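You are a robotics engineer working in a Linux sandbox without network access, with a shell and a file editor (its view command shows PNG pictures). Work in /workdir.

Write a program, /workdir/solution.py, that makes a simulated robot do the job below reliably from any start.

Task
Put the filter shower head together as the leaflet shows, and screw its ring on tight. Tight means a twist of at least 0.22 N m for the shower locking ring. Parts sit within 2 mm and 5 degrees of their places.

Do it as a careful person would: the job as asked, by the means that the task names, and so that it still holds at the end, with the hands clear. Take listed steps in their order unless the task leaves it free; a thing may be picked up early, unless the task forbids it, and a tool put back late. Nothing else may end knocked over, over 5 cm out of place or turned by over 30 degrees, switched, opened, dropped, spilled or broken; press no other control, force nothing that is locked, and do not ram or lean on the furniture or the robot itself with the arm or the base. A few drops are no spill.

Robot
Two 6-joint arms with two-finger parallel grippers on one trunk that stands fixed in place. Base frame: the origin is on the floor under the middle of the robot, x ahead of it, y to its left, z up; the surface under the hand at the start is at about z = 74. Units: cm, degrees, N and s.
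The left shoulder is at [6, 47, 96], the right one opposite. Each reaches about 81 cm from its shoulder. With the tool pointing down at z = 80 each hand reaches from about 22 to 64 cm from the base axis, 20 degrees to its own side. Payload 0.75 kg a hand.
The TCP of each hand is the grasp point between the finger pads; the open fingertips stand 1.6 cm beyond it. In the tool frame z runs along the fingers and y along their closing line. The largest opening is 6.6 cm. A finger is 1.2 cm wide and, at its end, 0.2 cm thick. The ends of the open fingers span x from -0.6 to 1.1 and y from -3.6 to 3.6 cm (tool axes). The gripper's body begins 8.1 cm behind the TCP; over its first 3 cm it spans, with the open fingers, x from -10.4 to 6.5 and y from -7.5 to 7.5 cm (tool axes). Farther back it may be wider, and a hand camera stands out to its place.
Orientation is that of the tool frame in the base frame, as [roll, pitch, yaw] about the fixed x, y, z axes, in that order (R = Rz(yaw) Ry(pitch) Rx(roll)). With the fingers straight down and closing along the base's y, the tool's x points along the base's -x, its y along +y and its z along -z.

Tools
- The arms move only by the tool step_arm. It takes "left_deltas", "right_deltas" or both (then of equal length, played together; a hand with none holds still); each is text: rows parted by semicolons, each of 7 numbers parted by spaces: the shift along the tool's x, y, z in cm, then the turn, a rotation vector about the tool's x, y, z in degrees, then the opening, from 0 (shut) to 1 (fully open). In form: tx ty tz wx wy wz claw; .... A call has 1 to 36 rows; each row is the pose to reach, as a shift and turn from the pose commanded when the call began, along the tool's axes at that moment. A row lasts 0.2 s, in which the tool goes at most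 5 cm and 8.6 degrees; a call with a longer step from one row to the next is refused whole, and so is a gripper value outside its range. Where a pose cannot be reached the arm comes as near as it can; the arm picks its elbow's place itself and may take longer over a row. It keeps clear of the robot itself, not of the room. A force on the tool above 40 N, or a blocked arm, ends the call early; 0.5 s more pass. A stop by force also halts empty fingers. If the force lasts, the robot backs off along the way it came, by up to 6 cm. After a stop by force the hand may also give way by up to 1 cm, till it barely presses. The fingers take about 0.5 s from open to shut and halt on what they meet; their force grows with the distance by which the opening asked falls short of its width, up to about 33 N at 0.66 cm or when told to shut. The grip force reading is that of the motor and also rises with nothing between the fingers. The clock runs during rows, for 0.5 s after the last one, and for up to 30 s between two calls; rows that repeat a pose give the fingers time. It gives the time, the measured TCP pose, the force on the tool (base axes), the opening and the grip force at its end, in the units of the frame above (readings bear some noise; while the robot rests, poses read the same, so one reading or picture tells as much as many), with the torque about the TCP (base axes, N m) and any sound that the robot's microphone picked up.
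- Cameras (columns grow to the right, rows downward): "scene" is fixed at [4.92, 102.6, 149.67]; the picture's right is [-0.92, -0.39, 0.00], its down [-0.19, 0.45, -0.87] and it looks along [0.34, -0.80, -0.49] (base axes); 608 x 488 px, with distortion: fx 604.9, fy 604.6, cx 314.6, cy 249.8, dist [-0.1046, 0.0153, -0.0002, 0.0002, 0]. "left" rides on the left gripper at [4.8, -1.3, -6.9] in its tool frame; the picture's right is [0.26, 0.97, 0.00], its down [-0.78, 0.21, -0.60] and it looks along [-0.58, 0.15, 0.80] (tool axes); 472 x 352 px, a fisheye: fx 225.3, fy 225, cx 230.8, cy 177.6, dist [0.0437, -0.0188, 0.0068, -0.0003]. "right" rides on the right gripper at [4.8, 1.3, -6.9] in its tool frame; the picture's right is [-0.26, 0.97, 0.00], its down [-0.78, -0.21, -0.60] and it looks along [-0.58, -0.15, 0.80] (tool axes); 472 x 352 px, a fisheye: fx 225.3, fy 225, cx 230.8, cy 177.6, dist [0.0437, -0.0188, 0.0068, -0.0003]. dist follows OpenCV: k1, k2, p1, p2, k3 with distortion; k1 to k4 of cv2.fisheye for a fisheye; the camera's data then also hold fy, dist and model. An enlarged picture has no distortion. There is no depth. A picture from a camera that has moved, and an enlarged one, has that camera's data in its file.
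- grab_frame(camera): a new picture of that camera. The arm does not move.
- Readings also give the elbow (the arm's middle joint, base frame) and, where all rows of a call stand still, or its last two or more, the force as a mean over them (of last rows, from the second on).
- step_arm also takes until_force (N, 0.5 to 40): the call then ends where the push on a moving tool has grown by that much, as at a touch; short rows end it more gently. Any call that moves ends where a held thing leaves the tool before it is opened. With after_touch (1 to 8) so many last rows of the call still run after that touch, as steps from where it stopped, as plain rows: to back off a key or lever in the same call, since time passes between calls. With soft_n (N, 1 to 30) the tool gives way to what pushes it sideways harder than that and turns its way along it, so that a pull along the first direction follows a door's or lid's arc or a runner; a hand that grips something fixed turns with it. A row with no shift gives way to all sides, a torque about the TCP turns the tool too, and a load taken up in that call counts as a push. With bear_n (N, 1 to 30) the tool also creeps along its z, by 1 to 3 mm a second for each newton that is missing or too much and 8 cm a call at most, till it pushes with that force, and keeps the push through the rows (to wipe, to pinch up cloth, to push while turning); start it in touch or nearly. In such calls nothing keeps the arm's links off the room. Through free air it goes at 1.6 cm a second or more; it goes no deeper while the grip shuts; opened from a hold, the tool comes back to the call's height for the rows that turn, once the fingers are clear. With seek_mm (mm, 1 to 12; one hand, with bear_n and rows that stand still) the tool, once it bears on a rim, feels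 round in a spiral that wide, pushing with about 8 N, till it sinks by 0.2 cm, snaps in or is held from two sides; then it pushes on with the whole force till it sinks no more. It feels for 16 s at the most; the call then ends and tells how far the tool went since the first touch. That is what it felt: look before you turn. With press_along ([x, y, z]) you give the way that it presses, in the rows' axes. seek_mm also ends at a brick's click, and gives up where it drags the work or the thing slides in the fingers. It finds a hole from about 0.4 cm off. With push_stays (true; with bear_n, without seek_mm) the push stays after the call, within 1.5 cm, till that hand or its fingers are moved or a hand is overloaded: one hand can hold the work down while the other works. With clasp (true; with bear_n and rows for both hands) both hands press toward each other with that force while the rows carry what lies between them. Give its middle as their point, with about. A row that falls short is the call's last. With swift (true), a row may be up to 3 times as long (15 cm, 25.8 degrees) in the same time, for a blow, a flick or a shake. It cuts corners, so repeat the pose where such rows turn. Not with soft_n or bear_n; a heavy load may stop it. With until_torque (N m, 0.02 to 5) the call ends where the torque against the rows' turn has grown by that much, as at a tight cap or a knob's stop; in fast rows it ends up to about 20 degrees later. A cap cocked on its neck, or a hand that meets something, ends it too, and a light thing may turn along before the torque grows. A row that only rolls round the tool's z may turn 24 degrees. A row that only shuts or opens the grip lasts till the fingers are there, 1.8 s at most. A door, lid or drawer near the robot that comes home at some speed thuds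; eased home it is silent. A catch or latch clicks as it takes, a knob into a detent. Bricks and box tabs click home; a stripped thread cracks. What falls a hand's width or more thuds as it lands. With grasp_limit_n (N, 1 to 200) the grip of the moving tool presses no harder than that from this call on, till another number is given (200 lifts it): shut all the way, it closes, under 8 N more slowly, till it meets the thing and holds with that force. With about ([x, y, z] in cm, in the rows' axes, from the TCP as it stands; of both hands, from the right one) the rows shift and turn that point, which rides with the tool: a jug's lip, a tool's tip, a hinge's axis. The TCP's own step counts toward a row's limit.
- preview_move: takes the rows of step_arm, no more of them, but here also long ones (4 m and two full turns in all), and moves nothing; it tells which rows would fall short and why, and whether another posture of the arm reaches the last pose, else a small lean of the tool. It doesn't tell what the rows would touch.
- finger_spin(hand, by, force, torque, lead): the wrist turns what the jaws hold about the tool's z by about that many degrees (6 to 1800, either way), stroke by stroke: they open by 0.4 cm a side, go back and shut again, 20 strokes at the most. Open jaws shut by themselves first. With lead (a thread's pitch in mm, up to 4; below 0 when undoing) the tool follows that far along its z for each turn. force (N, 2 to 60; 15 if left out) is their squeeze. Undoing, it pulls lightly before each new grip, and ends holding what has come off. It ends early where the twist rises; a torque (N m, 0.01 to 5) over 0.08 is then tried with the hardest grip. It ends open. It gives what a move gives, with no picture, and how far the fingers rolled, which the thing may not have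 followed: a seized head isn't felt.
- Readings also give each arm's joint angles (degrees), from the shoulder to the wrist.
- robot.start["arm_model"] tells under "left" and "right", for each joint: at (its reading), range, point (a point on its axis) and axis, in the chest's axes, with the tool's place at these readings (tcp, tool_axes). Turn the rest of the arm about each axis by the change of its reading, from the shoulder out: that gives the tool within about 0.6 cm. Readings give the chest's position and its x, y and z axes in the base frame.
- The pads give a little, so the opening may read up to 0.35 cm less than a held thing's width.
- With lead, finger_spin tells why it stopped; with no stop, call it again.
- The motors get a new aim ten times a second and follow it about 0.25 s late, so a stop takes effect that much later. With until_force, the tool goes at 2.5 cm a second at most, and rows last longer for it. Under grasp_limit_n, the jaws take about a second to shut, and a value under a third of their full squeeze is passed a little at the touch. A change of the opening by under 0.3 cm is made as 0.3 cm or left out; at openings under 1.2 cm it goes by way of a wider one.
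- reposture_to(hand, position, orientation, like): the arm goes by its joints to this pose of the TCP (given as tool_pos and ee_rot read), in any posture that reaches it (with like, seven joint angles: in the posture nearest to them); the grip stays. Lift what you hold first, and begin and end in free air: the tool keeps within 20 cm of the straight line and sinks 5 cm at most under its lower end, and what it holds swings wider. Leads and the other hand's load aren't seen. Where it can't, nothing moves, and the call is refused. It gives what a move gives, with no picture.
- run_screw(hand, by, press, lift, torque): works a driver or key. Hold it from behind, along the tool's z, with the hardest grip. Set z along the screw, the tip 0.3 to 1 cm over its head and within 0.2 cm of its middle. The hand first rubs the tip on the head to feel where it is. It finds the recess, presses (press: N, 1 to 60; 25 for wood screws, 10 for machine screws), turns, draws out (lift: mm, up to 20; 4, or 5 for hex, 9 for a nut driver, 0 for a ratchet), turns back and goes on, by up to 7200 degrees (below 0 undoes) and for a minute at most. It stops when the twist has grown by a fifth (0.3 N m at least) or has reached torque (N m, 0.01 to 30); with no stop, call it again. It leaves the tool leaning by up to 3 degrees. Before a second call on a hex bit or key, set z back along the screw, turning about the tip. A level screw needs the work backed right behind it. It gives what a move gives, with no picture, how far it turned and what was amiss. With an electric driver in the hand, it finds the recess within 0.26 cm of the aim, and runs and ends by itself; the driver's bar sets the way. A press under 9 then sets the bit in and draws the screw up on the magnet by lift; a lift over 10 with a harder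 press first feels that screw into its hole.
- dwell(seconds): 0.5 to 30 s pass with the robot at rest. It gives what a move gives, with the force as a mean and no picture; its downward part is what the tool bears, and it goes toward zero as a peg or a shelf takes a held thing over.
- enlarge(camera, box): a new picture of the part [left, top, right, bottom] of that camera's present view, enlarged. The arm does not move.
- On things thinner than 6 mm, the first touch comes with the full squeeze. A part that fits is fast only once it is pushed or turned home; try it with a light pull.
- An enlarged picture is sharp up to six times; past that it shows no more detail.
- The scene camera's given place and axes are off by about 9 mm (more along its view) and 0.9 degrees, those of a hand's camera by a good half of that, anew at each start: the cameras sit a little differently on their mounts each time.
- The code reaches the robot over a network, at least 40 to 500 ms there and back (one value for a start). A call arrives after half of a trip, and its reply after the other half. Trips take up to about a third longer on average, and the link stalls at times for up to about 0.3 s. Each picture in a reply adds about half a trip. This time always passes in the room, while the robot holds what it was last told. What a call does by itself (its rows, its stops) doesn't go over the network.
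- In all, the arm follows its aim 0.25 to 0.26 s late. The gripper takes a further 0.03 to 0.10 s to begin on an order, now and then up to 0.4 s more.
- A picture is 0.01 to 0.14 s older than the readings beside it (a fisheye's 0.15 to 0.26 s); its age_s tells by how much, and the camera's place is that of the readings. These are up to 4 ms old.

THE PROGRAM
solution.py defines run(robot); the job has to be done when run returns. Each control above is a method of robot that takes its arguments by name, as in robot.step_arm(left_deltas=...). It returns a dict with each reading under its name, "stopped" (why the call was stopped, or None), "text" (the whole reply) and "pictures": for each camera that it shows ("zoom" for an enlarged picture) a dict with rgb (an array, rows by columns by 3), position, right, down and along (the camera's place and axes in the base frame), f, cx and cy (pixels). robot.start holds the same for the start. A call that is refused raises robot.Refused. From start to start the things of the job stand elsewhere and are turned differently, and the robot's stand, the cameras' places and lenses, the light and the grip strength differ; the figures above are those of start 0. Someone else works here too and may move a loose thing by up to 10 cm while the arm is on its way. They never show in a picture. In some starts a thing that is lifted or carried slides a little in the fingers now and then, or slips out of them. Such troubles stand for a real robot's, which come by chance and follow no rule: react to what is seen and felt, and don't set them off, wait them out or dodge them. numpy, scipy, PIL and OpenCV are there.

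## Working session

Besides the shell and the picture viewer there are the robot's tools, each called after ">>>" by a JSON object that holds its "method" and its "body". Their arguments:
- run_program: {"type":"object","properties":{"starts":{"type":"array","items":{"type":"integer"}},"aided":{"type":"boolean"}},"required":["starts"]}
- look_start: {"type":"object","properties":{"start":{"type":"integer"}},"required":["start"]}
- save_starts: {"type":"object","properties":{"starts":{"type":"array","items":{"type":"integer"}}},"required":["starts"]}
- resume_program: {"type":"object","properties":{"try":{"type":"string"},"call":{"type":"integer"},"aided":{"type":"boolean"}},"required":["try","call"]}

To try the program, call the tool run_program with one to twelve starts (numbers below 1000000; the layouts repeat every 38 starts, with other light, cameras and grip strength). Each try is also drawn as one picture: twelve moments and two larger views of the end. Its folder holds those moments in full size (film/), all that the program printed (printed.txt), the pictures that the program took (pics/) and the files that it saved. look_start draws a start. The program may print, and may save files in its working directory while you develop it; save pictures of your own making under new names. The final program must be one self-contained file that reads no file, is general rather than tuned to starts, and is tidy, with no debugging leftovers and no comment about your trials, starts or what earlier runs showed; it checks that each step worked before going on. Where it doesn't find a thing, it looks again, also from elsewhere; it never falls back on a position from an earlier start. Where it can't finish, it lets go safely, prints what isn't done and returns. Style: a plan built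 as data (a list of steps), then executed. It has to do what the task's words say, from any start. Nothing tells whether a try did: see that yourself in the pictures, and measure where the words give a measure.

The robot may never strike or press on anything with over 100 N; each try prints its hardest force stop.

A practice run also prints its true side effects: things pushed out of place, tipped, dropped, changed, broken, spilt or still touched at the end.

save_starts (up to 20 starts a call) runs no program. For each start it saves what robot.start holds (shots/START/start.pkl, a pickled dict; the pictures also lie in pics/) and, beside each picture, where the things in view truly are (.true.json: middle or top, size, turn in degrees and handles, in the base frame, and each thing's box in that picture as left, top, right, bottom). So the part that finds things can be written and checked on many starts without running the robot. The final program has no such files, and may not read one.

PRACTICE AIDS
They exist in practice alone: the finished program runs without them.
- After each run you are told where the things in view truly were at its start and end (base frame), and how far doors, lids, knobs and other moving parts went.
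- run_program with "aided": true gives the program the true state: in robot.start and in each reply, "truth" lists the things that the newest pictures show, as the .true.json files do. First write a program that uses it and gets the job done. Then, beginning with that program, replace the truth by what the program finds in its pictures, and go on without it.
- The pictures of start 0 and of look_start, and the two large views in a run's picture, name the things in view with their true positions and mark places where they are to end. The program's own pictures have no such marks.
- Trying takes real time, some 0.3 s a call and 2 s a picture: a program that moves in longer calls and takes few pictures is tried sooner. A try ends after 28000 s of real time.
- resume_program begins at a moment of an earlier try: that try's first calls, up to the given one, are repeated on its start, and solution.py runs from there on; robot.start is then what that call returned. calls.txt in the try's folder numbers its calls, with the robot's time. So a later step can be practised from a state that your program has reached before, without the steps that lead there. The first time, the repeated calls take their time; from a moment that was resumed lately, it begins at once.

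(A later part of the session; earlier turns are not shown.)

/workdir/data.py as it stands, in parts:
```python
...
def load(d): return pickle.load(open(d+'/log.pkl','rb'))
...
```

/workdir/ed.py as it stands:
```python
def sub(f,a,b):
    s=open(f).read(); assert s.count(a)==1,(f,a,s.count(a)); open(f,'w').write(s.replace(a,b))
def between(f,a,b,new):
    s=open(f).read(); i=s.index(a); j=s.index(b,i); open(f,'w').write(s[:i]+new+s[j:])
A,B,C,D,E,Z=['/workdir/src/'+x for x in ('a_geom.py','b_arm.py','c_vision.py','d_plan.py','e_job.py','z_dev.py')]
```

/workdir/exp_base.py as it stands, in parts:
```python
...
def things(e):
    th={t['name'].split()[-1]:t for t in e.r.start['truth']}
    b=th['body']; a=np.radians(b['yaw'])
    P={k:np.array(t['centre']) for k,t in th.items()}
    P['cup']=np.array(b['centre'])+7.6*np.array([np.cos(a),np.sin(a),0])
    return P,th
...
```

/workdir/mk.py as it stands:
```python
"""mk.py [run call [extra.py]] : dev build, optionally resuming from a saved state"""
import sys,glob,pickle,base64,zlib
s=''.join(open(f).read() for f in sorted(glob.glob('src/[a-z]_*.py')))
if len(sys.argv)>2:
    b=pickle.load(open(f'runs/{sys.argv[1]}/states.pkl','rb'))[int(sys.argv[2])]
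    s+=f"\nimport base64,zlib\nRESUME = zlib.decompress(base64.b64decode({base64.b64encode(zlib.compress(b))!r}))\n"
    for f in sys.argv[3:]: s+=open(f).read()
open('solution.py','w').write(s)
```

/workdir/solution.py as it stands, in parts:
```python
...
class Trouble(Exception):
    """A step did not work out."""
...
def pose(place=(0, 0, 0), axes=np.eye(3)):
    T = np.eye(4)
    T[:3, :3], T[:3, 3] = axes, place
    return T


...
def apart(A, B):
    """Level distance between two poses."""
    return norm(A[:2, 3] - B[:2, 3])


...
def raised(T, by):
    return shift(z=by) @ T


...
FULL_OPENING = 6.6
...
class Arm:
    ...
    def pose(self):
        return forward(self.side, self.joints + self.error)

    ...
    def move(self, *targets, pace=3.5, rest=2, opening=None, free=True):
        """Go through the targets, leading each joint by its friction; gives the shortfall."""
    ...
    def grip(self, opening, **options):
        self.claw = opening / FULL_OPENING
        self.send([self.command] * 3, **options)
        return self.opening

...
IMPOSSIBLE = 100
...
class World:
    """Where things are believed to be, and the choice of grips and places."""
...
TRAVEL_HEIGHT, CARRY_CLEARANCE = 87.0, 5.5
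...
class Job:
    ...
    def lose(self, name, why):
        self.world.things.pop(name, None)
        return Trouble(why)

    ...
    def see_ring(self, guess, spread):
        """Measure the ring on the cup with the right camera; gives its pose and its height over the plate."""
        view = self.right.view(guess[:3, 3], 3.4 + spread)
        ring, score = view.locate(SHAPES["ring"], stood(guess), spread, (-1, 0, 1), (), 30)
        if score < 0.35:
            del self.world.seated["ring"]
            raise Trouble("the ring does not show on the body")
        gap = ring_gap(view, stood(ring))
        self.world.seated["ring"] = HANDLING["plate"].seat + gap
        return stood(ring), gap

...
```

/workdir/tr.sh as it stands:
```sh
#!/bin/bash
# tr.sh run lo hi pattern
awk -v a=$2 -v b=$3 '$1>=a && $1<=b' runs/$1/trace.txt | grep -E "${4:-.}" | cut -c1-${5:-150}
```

>>> {"method": "run_program", "body": {"starts": [12,2,19,41,45,56,51,38], "aided": true}}

```text
start 12: the program ran to its end; ended at 466 s after 275 calls; force stops 0; side effects: none; picture: runs/024_start12/film.png
truly, at the start (base frame, cm): hand shower body middle [41.4, 6.9, 77.5], turned 3.0 degrees; mesh strainer middle [38.1, -14.4, 76.1], turned 9.0 degrees; bead filter middle [50.1, 23.6, 76.8], turned 58.0 degrees; shower seal middle [50.4, -2.0, 75.6], turned -9.0 degrees; spray plate middle [41.4, -21.3, 75.5], turned -62.0 degrees; shower locking ring middle [33.6, -5.6, 76.2], turned -86.0 degrees; green work board middle [39.6, 2.4, 74.6], turned -86.0 degrees; shower head leaflet middle [70.1, 6.8, 87.3], turned -100.0 degrees
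truly, at the end (base frame, cm): hand shower body middle [32.3, 9.9, 77.5], turned -98.0 degrees; mesh strainer middle [31.3, 2.4, 76.7], turned 31.0 degrees; bead filter middle [31.3, 2.3, 77.9], turned 14.0 degrees; spray plate middle [31.2, 2.4, 80.6], turned 5.0 degrees; shower locking ring middle [31.2, 2.3, 79.7], turned -91.0 degrees; boat funnel middle [39.5, 63.5, 76.2], turned -90.0 degrees; boat funnel middle [39.5, 69.0, 76.2], turned -90.0 degrees; green work board middle [39.6, 2.4, 74.6], turned -86.0 degrees; funnel crown middle [31.5, 71.1, 74.6], turned -90.0 degrees
Could not put the seal in: the seal is not where it was
Could not put the locking ring on: the right arm was stopped: stopped in row 4 (right hand): the held thing left the tool; the commanded pose is now the measured one

start 2: the program ran to its end; ended at 381 s after 218 calls; force stops 0; side effects: none; picture: runs/024_start2/film.png
truly, at the start (base frame, cm): hand shower body middle [35.4, 5.7, 77.5], turned -89.0 degrees; mesh strainer middle [49.9, -2.5, 76.1], turned -82.0 degrees; bead filter middle [51.0, 7.8, 76.8], turned -169.0 degrees; shower seal middle [32.1, -20.7, 75.6], turned 95.0 degrees; spray plate middle [31.7, -29.0, 75.2], turned 19.0 degrees; shower locking ring middle [34.8, -12.3, 76.2], turned -89.0 degrees; green work board middle [41.2, -4.7, 74.6], turned -89.0 degrees; shower head leaflet middle [68.6, 1.8, 87.3], turned -90.0 degrees
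truly, at the end (base frame, cm): hand shower body middle [35.5, 5.4, 77.5], turned -91.0 degrees; mesh strainer middle [35.5, -2.2, 76.7], turned 25.0 degrees; bead filter middle [35.4, -2.2, 77.9], turned 179.0 degrees; shower seal middle [35.3, -2.3, 79.7], turned 117.0 degrees; spray plate middle [35.3, -2.3, 80.6], turned 65.0 degrees; shower locking ring middle [35.4, -2.2, 79.7], turned -91.0 degrees; boat funnel middle [39.5, 58.5, 76.2], turned -90.0 degrees; boat funnel middle [39.5, 64.0, 76.2], turned -90.0 degrees; funnel crown middle [31.5, 66.1, 74.6], turned -90.0 degrees; green work board middle [41.2, -4.7, 74.6], turned -89.0 degrees; upper deck middle [48.5, 65.0, 75.0], turned -90.0 degrees; funnel crown middle [31.5, 72.3, 74.6], turned -90.0 degrees; wheelhouse middle [39.5, 71.5, 75.2], turned -80.0 degrees

start 19: the program ran to its end; ended at 461 s after 250 calls; force stops 0; side effects: none; picture: runs/024_start19/film.png
truly, at the start (base frame, cm): hand shower body middle [42.4, 7.4, 77.5], turned -62.0 degrees; mesh strainer middle [38.3, -22.7, 75.8], turned 14.0 degrees; bead filter middle [55.4, 14.2, 76.8], turned 17.0 degrees; shower seal middle [31.4, -13.4, 75.4], turned -41.0 degrees; spray plate middle [54.0, -13.8, 76.1], turned -144.0 degrees; shower locking ring middle [40.2, -8.5, 76.2], turned 177.0 degrees; green work board middle [45.0, 0.7, 74.6], turned -87.0 degrees
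truly, at the end (base frame, cm): hand shower body middle [34.8, 5.5, 77.5], turned -81.0 degrees; mesh strainer middle [36.0, -2.0, 76.7], turned 97.0 degrees; bead filter middle [35.9, -2.1, 77.9], turned -7.0 degrees; shower seal middle [35.9, -2.1, 79.7], turned 151.0 degrees; spray plate middle [35.9, -2.1, 80.6], turned -123.0 degrees; shower locking ring middle [36.0, -2.1, 79.7], turned 148.0 degrees; boat funnel middle [44.5, 63.5, 76.2], turned -90.0 degrees; boat funnel middle [44.5, 69.0, 76.2], turned -90.0 degrees; funnel crown middle [36.5, 71.1, 74.6], turned -90.0 degrees

start 41: the program ran to its end; ended at 504 s after 265 calls; force stops 0; side effects: none; picture: runs/024_start41/film.png
truly, at the start (base frame, cm): hand shower body middle [49.9, 7.2, 77.5], turned -66.0 degrees; mesh strainer middle [38.1, 2.2, 76.1], turned -134.0 degrees; bead filter middle [61.0, 4.9, 76.8], turned -172.0 degrees; shower seal middle [48.1, -14.0, 75.6], turned -4.0 degrees; spray plate middle [41.1, -17.7, 76.1], turned 176.0 degrees; shower locking ring middle [45.3, -7.1, 76.2], turned -91.0 degrees; green work board middle [51.9, 0.2, 74.6], turned -91.0 degrees
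truly, at the end (base frame, cm): hand shower body middle [44.0, -0.1, 77.5], turned -101.0 degrees; mesh strainer middle [42.6, -7.6, 76.7], turned -144.0 degrees; bead filter middle [42.5, -7.6, 77.9], turned 163.0 degrees; shower seal middle [42.6, -7.6, 79.7], turned -16.0 degrees; spray plate middle [42.6, -7.5, 80.6], turned 179.0 degrees; shower locking ring middle [42.6, -7.6, 79.7], turned -93.0 degrees; boat funnel middle [49.5, 63.5, 76.2], turned -90.0 degrees
Could not put the filter in: the filter is not where it was

start 45: the program ran to its end; ended at 432 s after 277 calls; force stops 0; side effects: none; picture: runs/024_start45/film.png
truly, at the start (base frame, cm): hand shower body middle [43.9, 17.6, 77.5], turned -66.0 degrees; mesh strainer middle [30.8, -8.0, 75.8], turned 113.0 degrees; bead filter middle [56.0, 12.0, 76.8], turned 157.0 degrees; shower seal middle [44.2, -10.1, 75.6], turned -147.0 degrees; spray plate middle [52.5, -11.3, 76.1], turned 99.0 degrees; shower locking ring middle [39.4, 3.3, 76.2], turned -91.0 degrees; green work board middle [46.0, 10.7, 74.6], turned -91.0 degrees
truly, at the end (base frame, cm): hand shower body middle [36.8, 4.8, 77.5], turned -81.0 degrees; mesh strainer middle [38.0, -2.7, 76.7], turned 127.0 degrees; bead filter middle [38.0, -2.8, 77.9], turned 137.0 degrees; shower seal middle [37.9, -2.7, 79.7], turned -147.0 degrees; spray plate middle [37.9, -2.7, 80.6], turned 107.0 degrees; shower locking ring middle [37.9, -2.7, 79.7], turned -104.0 degrees; green work board middle [46.0, 10.6, 74.6], turned -91.0 degrees
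Could not put the locking ring on: the right arm was stopped: stopped in row 5 (right hand): the held thing left the tool; the commanded pose is now the measured one

start 56: the program ran to its end; ended at 390 s after 236 calls; force stops 0; side effects: none; picture: runs/024_start56/film.png
truly, at the start (base frame, cm): hand shower body middle [38.5, 1.4, 77.5], turned 16.0 degrees; mesh strainer middle [31.1, -21.4, 76.1], turned 96.0 degrees; bead filter middle [49.2, -10.7, 76.8], turned 122.0 degrees; shower seal middle [52.6, -19.2, 75.6], turned 143.0 degrees; spray plate middle [38.3, -28.2, 74.9], turned -117.0 degrees; shower locking ring middle [35.0, -10.2, 76.2], turned -90.0 degrees; green work board middle [41.4, -2.7, 74.6], turned -90.0 degrees; shower head leaflet middle [70.4, -1.3, 87.3], turned -95.0 degrees
truly, at the end (base frame, cm): hand shower body middle [31.8, 7.1, 77.5], turned -79.0 degrees; mesh strainer middle [33.2, -0.3, 76.7], turned 103.0 degrees; bead filter middle [33.2, -0.3, 77.9], turned 131.0 degrees; shower seal middle [33.1, -0.3, 79.7], turned 162.0 degrees; spray plate middle [33.1, -0.4, 80.6], turned -92.0 degrees; shower locking ring middle [33.2, -0.4, 79.7], turned -83.0 degrees; boat funnel middle [39.5, 58.5, 76.2], turned -90.0 degrees; boat funnel middle [39.5, 64.0, 76.2], turned -90.0 degrees; funnel crown middle [31.5, 66.1, 74.6], turned -90.0 degrees; upper deck middle [48.5, 65.0, 75.0], turned -90.0 degrees; funnel crown middle [31.5, 72.3, 74.6], turned -90.0 degrees; green work board middle [41.4, -2.7, 74.6], turned -90.0 degrees; wheelhouse middle [39.5, 71.5, 75.2], turned -80.0 degrees

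start 51: the program ran to its end; ended at 494 s after 294 calls; force stops 0; side effects: none; picture: runs/024_start51/film.png
truly, at the start (base frame, cm): hand shower body middle [31.7, 8.6, 77.5], turned 115.0 degrees; mesh strainer middle [41.4, -23.9, 75.7], turned -138.0 degrees; bead filter middle [48.7, 3.4, 76.8], turned 172.0 degrees; shower seal middle [27.8, -16.9, 75.6], turned -121.0 degrees; spray plate middle [48.2, -9.3, 76.1], turned -142.0 degrees; shower locking ring middle [29.1, -7.1, 76.2], turned -94.0 degrees; green work board middle [36.1, -0.1, 74.6], turned -94.0 degrees; shower head leaflet middle [65.4, -0.1, 87.3], turned -93.0 degrees
truly, at the end (base frame, cm): hand shower body middle [35.2, 5.6, 77.5], turned -150.0 degrees; mesh strainer middle [28.6, 1.8, 76.7], turned -58.0 degrees; bead filter middle [28.6, 1.7, 77.9], turned 157.0 degrees; shower seal middle [28.6, 1.8, 79.7], turned -116.0 degrees; spray plate middle [28.6, 1.7, 80.6], turned -129.0 degrees; shower locking ring middle [28.6, 1.8, 79.7], turned -114.0 degrees; boat funnel middle [34.5, 63.5, 76.2], turned -90.0 degrees; boat funnel middle [34.5, 69.0, 76.2], turned -90.0 degrees; funnel crown middle [26.5, 71.1, 74.6], turned -90.0 degrees; green work board middle [36.1, -0.1, 74.6], turned -94.0 degrees; upper deck middle [43.5, 70.0, 75.0], turned -90.0 degrees
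Could not put the locking ring on: the ring is not where it was

start 38: the program ran to its end; ended at 487 s after 291 calls; force stops 0; side effects: none; picture: runs/024_start38/film.png
truly, at the start (base frame, cm): hand shower body middle [43.3, 13.3, 77.5], turned -63.0 degrees; mesh strainer middle [59.3, -11.5, 76.1], turned -22.0 degrees; bead filter middle [59.1, 15.2, 76.8], turned 38.0 degrees; shower seal middle [48.7, -16.4, 75.2], turned 2.0 degrees; spray plate middle [31.0, 2.7, 75.8], turned 147.0 degrees; shower locking ring middle [39.4, -1.2, 76.2], turned -88.0 degrees; green work board middle [45.7, 6.5, 74.6], turned -88.0 degrees; shower head leaflet middle [74.9, 10.0, 87.3], turned -88.0 degrees
truly, at the end (base frame, cm): hand shower body middle [38.5, 4.7, 77.5], turned -101.0 degrees; mesh strainer middle [37.0, -2.8, 76.7], turned -4.0 degrees; shower seal middle [37.0, -2.7, 79.7], turned 47.0 degrees; spray plate middle [37.0, -2.8, 80.6], turned 92.0 degrees; shower locking ring middle [37.0, -2.8, 79.7], turned -89.0 degrees; green work board middle [45.7, 6.5, 74.6], turned -88.0 degrees; boat funnel middle [44.5, 68.5, 76.2], turned -90.0 degrees
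```

```bash
cd /workdir && python3 - <<'E'
from ed import *
sub(E,'''            raise self.lose("body", "the ring does not show on the body")
''','''            del self.world.seated["ring"]
            raise Trouble("the ring does not show on the body")
''')
E
cat > xs5.py <<'E'

# ---- fault injection
done = set()
def once(k):
    if k in done: return False
    done.add(k); return True
_run2 = run
def run(robot):
    x = [t for t in robot.start['truth'] if 'board' in t['name']][0]['centre'][0]
    mode = 'drop' if x > 42 else 'lose'
    ins, sc, sr, blw, lie = Job.insert, Job.sight_cup, Job.see_ring, World.body_lies_well, World.lie
    def insert(job):
        if mode == 'drop' and once(job.load.name):
            arm = job.load.arm; d = job.world.things['body'][:3, 3] - arm.pose[:3, 3]; d[2] = 0
            T = raised(arm.pose, TRAVEL_HEIGHT - arm.pose[2, 3])
            arm.move(T, pose(0.25 * d) @ T); arm.grip(FULL_OPENING); arm.grip(0); print('dropped', job.load.name)
            raise Trouble('injected drop')
        return ins(job)
    def sight_cup(job, spread):
        if mode == 'lose' and job.load.name in ('filter', 'plate') and once(job.load.name):
            if job.load.name == 'plate': job.world.old = job.world.things['body']
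            raise job.lose('body', 'injected loss')
        return sc(job, spread)
    def bad(w, body, slack=0):
        return IMPOSSIBLE if hasattr(w, 'old') and apart(body, w.old) < 2.2 and 'plate' not in w.seated else lie(w, body, slack)
    def see_ring(job, guess, spread):
        if mode == 'lose' and job.world.seated['ring'] < 1.35 and once('ring'):
            del job.world.seated['ring']; raise Trouble('injected ring loss')
        return sr(job, guess, spread)
    Job.insert, Job.sight_cup, Job.see_ring, World.lie = insert, sight_cup, see_ring, bad
    _run2(robot)
E
python3 mk.py && cat xs5.py >> solution.py && python3 -c "import solution"
```

```text
(no output)
```

>>> {"method": "run_program", "body": {"starts": [57,44,40,48], "aided": true}}

```text
start 57: the program ran to its end; ended at 1158 s after 933 calls; force stops 0; side effects: none; picture: runs/025_start57/film.png
truly, at the start (base frame, cm): hand shower body middle [42.4, 7.4, 77.5], turned -62.0 degrees; mesh strainer middle [38.3, -22.7, 75.8], turned 14.0 degrees; bead filter middle [55.4, 14.2, 76.8], turned 17.0 degrees; shower seal middle [31.4, -13.4, 75.4], turned -41.0 degrees; spray plate middle [54.0, -13.8, 76.1], turned -144.0 degrees; shower locking ring middle [40.2, -8.5, 76.2], turned 177.0 degrees; green work board middle [45.0, 0.7, 74.6], turned -87.0 degrees
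truly, at the end (base frame, cm): hand shower body middle [35.2, 6.1, 77.5], turned -84.0 degrees; mesh strainer middle [36.0, -1.5, 76.7], turned 23.0 degrees; bead filter middle [36.0, -1.5, 77.9], turned -3.0 degrees; shower seal middle [36.1, -1.4, 79.7], turned -57.0 degrees; shower locking ring middle [37.6, -2.0, 81.3], turned -9.0 degrees; boat funnel middle [44.5, 63.5, 76.2], turned -90.0 degrees; boat funnel middle [44.5, 69.0, 76.2], turned -90.0 degrees; funnel crown middle [36.5, 71.1, 74.6], turned -90.0 degrees; green work board middle [45.0, 0.7, 74.6], turned -87.0 degrees
dropped strainer
Could not put the strainer in: injected drop
dropped filter
Could not put the filter in: injected drop
dropped seal
Could not put the seal in: injected drop
Could not put the seal in: the seal is not seated
dropped plate
Could not put the spray plate on: injected drop
dropped ring
Could not put the locking ring on: injected drop
Could not put the locking ring on: the ring is not seated
Could not put the locking ring on: the fingers do not get down around the ring
Could not put the locking ring on: the ring does not show in the hand
Could not screw the ring tight: the ring does not show on the body
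Could not find the body and the parts: not found: ring
Could not find the body and the parts: not found: ring
Could not put the locking ring on: the ring is not where it was
Could not put the locking ring on: the ring is not where it was
Could not find the body and the parts: not found: ring
Could not find the body and the parts: not found: ring
Could not put the locking ring on: the ring is not where it was
Could not find the body and the parts: not found: ring
Could not find the body and the parts: not found: ring
Could not put the locking ring on: the ring is not where it was
Not done: put the locking ring on; screw the ring tight

start 44: the program ran to its end; ended at 613 s after 401 calls; force stops 1, the hardest at 42 N; side effects: none; picture: runs/025_start44/film.png
truly, at the start (base frame, cm): hand shower body middle [39.1, 9.9, 77.5], turned -15.0 degrees; mesh strainer middle [42.2, -14.7, 76.1], turned -142.0 degrees; bead filter middle [56.7, 10.0, 76.8], turned -153.0 degrees; shower seal middle [44.4, -28.3, 74.4], turned -7.0 degrees; spray plate middle [31.4, -8.5, 75.7], turned 36.0 degrees; shower locking ring middle [39.7, -5.3, 76.2], turned -89.0 degrees; green work board middle [46.0, 2.4, 74.6], turned -89.0 degrees; shower head leaflet middle [75.0, 0.3, 87.3], turned -96.0 degrees
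truly, at the end (base frame, cm): hand shower body middle [35.0, 4.5, 77.5], turned -80.0 degrees; mesh strainer middle [36.4, -3.1, 76.7], turned -152.0 degrees; shower seal middle [36.4, -3.1, 79.7], turned -32.0 degrees; spray plate middle [36.4, -3.1, 80.6], turned 81.0 degrees; shower locking ring middle [36.4, -3.0, 79.7], turned -54.0 degrees; boat funnel middle [44.5, 63.5, 76.2], turned -90.0 degrees; boat funnel middle [44.5, 69.0, 76.2], turned -90.0 degrees; funnel crown middle [36.5, 71.1, 74.6], turned -90.0 degrees; green work board middle [46.0, 2.4, 74.6], turned -89.0 degrees
Could not put the strainer in: the strainer is not where it was
dropped strainer
Could not put the strainer in: injected drop
dropped filter
Could not put the filter in: injected drop
dropped seal
Could not put the seal in: injected drop
Could not put the seal in: the right arm was stopped: stopped in row 3 (right hand): the force on the tool passed its limit at 42 N (the readings are from after the stop); the commanded pose is now the measured one
dropped plate
Could not put the spray plate on: injected drop
dropped ring
Could not put the locking ring on: injected drop

start 40: the program ran to its end; ended at 687 s after 568 calls; force stops 0; side effects: none; picture: runs/025_start40/film.png
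truly, at the start (base frame, cm): hand shower body middle [35.4, 5.7, 77.5], turned -89.0 degrees; mesh strainer middle [49.9, -2.5, 76.1], turned -82.0 degrees; bead filter middle [51.0, 7.8, 76.8], turned -169.0 degrees; shower seal middle [32.1, -20.7, 75.6], turned 95.0 degrees; spray plate middle [31.7, -29.0, 75.2], turned 19.0 degrees; shower locking ring middle [34.8, -12.3, 76.2], turned -89.0 degrees; green work board middle [41.2, -4.7, 74.6], turned -89.0 degrees; shower head leaflet middle [68.6, 1.8, 87.3], turned -90.0 degrees
truly, at the end (base frame, cm): hand shower body middle [26.4, 5.7, 77.2], turned -30.0 degrees; bead filter middle [32.9, 1.9, 78.0], turned -120.0 degrees; shower seal middle [32.9, 1.9, 79.8], turned 168.0 degrees; spray plate middle [32.8, 1.9, 80.7], turned 141.0 degrees; shower locking ring middle [32.9, 1.9, 80.1], turned 153.0 degrees; boat funnel middle [39.5, 58.5, 76.2], turned -90.0 degrees; boat funnel middle [39.5, 64.0, 76.2], turned -90.0 degrees; funnel crown middle [31.5, 66.1, 74.6], turned -90.0 degrees; green work board middle [41.2, -4.7, 74.6], turned -89.0 degrees; upper deck middle [48.5, 65.0, 75.0], turned -90.0 degrees; funnel crown middle [31.5, 72.3, 74.6], turned -90.0 degrees; wheelhouse middle [39.5, 71.5, 75.2], turned -80.0 degrees
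Could not put the filter in: the left arm was stopped: stopped in row 5 (left hand): the held thing left the tool; the commanded pose is now the measured one
Could not put the filter in: injected loss
Could not put the spray plate on: injected loss
Could not put the spray plate on: the plate is not seated
Could not screw the ring tight: injected ring loss
Could not put the locking ring on: the body is not where it was
Could not find the body and the parts: not found: body
Could not find the body and the parts: not found: body
Could not find the body and the parts: not found: body
Could not find the body and the parts: not found: body
Could not find the body and the parts: not found: body
Could not find the body and the parts: not found: body
Could not find the body and the parts: not found: body
Could not find the body and the parts: not found: body
Not done: find the body and the parts; lay the body within reach; put the strainer in; put the filter in; put the seal in; put the spray plate on; put the locking ring on; screw the ring tight

start 48: the program ran to its end; ended at 806 s after 617 calls; force stops 0; side effects: none; picture: runs/025_start48/film.png
truly, at the start (base frame, cm): hand shower body middle [35.9, 7.4, 77.5], turned 2.0 degrees; mesh strainer middle [36.9, -18.3, 76.1], turned -36.0 degrees; bead filter middle [52.8, -2.8, 76.8], turned 57.0 degrees; shower seal middle [53.7, -10.3, 75.6], turned -12.0 degrees; spray plate middle [35.0, 16.7, 76.1], turned -111.0 degrees; shower locking ring middle [43.7, -5.7, 76.2], turned -91.0 degrees; green work board middle [40.3, 3.2, 74.6], turned -89.0 degrees; shower head leaflet middle [69.8, 8.7, 87.3], turned -90.0 degrees
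truly, at the end (base frame, cm): hand shower body middle [31.4, 6.9, 77.5], turned -80.0 degrees; mesh strainer middle [32.8, -0.6, 76.7], turned -25.0 degrees; bead filter middle [32.8, -0.6, 77.9], turned 69.0 degrees; shower seal middle [32.8, -0.6, 79.7], turned -47.0 degrees; spray plate middle [32.8, -0.7, 80.6], turned -132.0 degrees; shower locking ring middle [32.7, -0.6, 79.9], turned 144.0 degrees; boat funnel middle [39.5, 63.5, 76.2], turned -90.0 degrees; boat funnel middle [39.5, 69.0, 76.2], turned -90.0 degrees; green work board middle [40.3, 3.2, 74.6], turned -89.0 degrees; funnel crown middle [31.5, 71.1, 74.6], turned -90.0 degrees
Could not put the filter in: injected loss
Could not put the spray plate on: injected loss
Could not screw the ring tight: injected ring loss
Could not put the locking ring on: the ring is not where it was
Could not put the locking ring on: the ring is not where it was
Could not put the locking ring on: the ring is not where it was
Could not put the locking ring on: the ring is not where it was
Could not put the locking ring on: the ring is not where it was
Could not put the locking ring on: the ring is not where it was
Could not put the locking ring on: the ring is not where it was
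Could not put the locking ring on: the ring is not where it was
Not done: put the locking ring on; screw the ring tight
```

```bash
cd /workdir; c=$(grep "injected drop" runs/025_start57/trace.txt | tail -1 | awk '{print $1}'); ./tr.sh 025_start57 $c $((c+135)) "grip|TROUBLE|SEAT|LOW|STIR|OPENED|ALIGN|TRUTH|held|choose|fit ring 0.[3-9]|PUTD|RING" 175 | head -90
```

```text
272  429.9    grip right 0.0 -> 0.03 0.1
272  429.9 TROUBLE injected drop
273  431.2    grip right 0.0 -> 0.03 0.0
274  432.7    grip right 1.13 -> 1.11 0.0
278  437.2    fit ring 0.65 [39.04 -6.95 77.38] [0.4 0.6] moved [-0.29 -0.38  0.22]
278  437.2 choose ring right (90, 0)
280  442.4    fit ring 0.64 [39.13 -6.6  77.44] [0.8 0.5] moved [0.09 0.35 0.06]
280  442.4 choose ring right (90, 0)
282  444.8    fit ring 0.64 [39.15 -6.56 77.4 ] [0.4 0.5] moved [ 0.02  0.04 -0.04]
285  450.6    grip right 0.0 -> 5.61 19.1
288  455.2    fit ring 0.79 [36.16 -1.01 86.7 ] [ 0.1 -0.1] moved [-0.03  0.12 -0.05]
288  455.2    held ring [ 0.02 -0.    0.12] [0.6 0.1]
288  455.2 ALIGN ring [ 0.02 -0.02  6.78] 0.15 bo[34.8, 6.4]/0/79.8/-81 ri[35.9, -1.1]/1/86.5/141
290  457.4    fit ring 0.77 [36.27 -0.81 85.32] [-0.2 -0. ] moved [-0.   -0.    0.01]
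290  457.4    held ring [ 0.03 -0.01  0.11] [0.5 0.1]
290  457.4 ALIGN ring [-0.11  0.12  5.38] 0.18 bo[34.8, 6.4]/0/79.8/-81 ri[36.0, -1.0]/1/85.1/142
296  467.0 LOW [-0.1  -0.12 -0.22]
297  467.0    fit ring 0.65 [36.27 -0.83 83.01] [-0.3 -0.7] moved [ 0.   -0.   -0.02]
297  467.0    held ring [ 0.03 -0.01  0.13] [0.8 0. ]
297  467.0 ALIGN ring [-0.12  0.05  3.09] 0.75 bo[34.8, 6.4]/0/79.8/-81 ri[36.0, -1.0]/1/82.9/142
299  475.2 STIR [36.43 -0.85 81.93]
301  478.1    grip right 6.6 -> 6.6 0.0
302  478.1 OPENED bo[35.1, 6.3]/0/79.8/-83 ri[42.5, 3.4]/180/77.1/128
306  482.6    fit ring 0.34 [35.87 -1.57 82.39] [-0.8 -0.9] moved [-0.3  -0.62  0.9 ]
308  484.9    fit ring 0.34 [35.78 -1.68 83.39] [-0.9 -0.5] moved [-0.39 -0.74  1.89]
308  484.9 SEAT ring False
308  484.9 TRUTH bo[35.1, 6.3]/0/79.8/-83 st[36.1, -1.3]/0/77.7/24 fi[36.0, -1.3]/0/79.5/-2 se[36.1, -1.2]/0/80.1/-56 pl[36.1, -1.2]/0/81.5/-129 ri[42.5, 3.4]/180/77.1/128
308  484.9 TROUBLE the ring is not seated
311  488.4    fit ring 0.43 [42.42  3.26 77.35] [-0.3 -0.3] moved [-0.32 -0.41  0.19]
311  488.4 choose ring left (0, 0)
314  495.9    fit ring 0.47 [42.05  3.18 76.01] [-28.4  -5.3] moved [-0.37 -0.08 -1.34]
314  495.9 choose ring left (195, 10)
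316  503.0    fit ring 0.38 [42.32  3.38 75.99] [-4.4 -5.3] moved [ 0.26  0.2  -0.02]
320  510.6 TROUBLE the fingers do not get down around the ring
322  513.6 choose ring left (225, 0)
324  516.5    fit ring 0.47 [41.96  4.34 77.07] [-4.8 24.9] moved [-0.35  0.96  1.09]
324  516.5 choose ring left (315, 0)
326  522.3    fit ring 0.4 [42.    4.05 77.15] [-0.5  0.9] moved [ 0.04 -0.29  0.08]
330  529.7    grip left 0.0 -> 5.79 19.1
333  533.9    fit ring 0.38 [36.24 -0.96 85.57] [ 2.7 -7.2] moved [-0.25  0.07 -0.88]
333  533.9 TROUBLE the ring does not show in the hand
334  535.7    grip left 0.0 -> 5.79 19.6
337  538.5    fit ring 0.43 [36.   -0.73 85.38] [ 0.3 -7.7] moved [-0.22  0.07 -1.05]
337  538.5    held ring [ 0.35 -0.26  1.2 ] [-5.8 -3.9]
337  538.5 ALIGN ring [-0.61  0.21  5.58] 7.72 bo[35.1, 6.2]/0/79.8/-83 ri[36.6, -0.6]/179/86.6/116
339  541.0    fit ring 0.49 [36.1  -1.48 84.59] [-1.5  8.3] moved [ 0.4  -0.11 -0.67]
339  541.0    held ring [0.09 0.03 1.88] [1.6 0.1]
339  541.0 ALIGN ring [0.1  0.18 4.91] 8.49 bo[35.1, 6.2]/0/79.8/-83 ri[36.3, -1.2]/174/86.8/117
342  547.9 LOW [ 0.05 -0.03  0.01]
343  547.9    fit ring 0.53 [35.87 -1.32 82.58] [-1.7 -0.4] moved [-0.    0.04  0.05]
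343  547.9    held ring [ 0.12 -0.    1.83] [ 0.5 -0.7]
343  547.9 ALIGN ring [-0.02 -0.08  2.84] 1.79 bo[35.1, 6.2]/0/79.8/-83 ri[36.0, -1.2]/178/84.5/45
346  554.6    grip left 6.6 -> 6.6 0.0
347  554.6 OPENED bo[35.1, 6.2]/0/79.8/-83 ri[36.1, -1.2]/180/82.3/44
351  559.3    fit ring 0.41 [35.88 -1.33 82.32] [ 0.  -0.5] moved [-0.03  0.07  1.1 ]
353  561.8    fit ring 0.45 [35.86 -1.31 80.95] [ 2.6 -2.3] moved [-0.05  0.09 -0.28]
353  561.8 SEAT ring True
353  561.8 TRUTH bo[35.1, 6.2]/0/79.8/-83 st[36.1, -1.3]/0/77.7/24 fi[36.0, -1.3]/0/79.5/-2 se[36.1, -1.2]/0/80.1/-56 pl[36.1, -1.2]/0/81.5/-129 ri[36.1, -1.2]/180/82.3/44
353  561.8 choose body left (180, -30)
356  564.1 choose body left (180, -30)
362  581.8    grip left 0.0 -> 2.61 32.7
365  593.2    fit ring 0.48 [36.51 -1.15 81.12] [0.1 0.1] moved [0.61 0.19 0.52]
365  593.2 RING [36.51 -1.15 81.12] 0.4 in hand [ 0.62 -0.7   3.64] bo[35.2, 6.1]/0/79.8/-84 ri[36.1, -1.4]/180/82.3/44
372  604.0    grip right 0.0 -> 5.61 18.9
375  608.5 TROUBLE the ring does not show on the body
376  610.3    grip right 6.6 -> 6.6 0.0
379  614.4    grip left 3.71 -> 3.72 0.2
384  622.1    fit ring 0.31 [39.99 -0.57 77.93] [ -0.9 -16. ] moved [-1.03 -1.56  0.77]
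406  644.5    fit ring 0.31 [40.44  1.36 76.71] [ 31.1 -20.8] moved [ 0.91 -0.87 -0.45]
```

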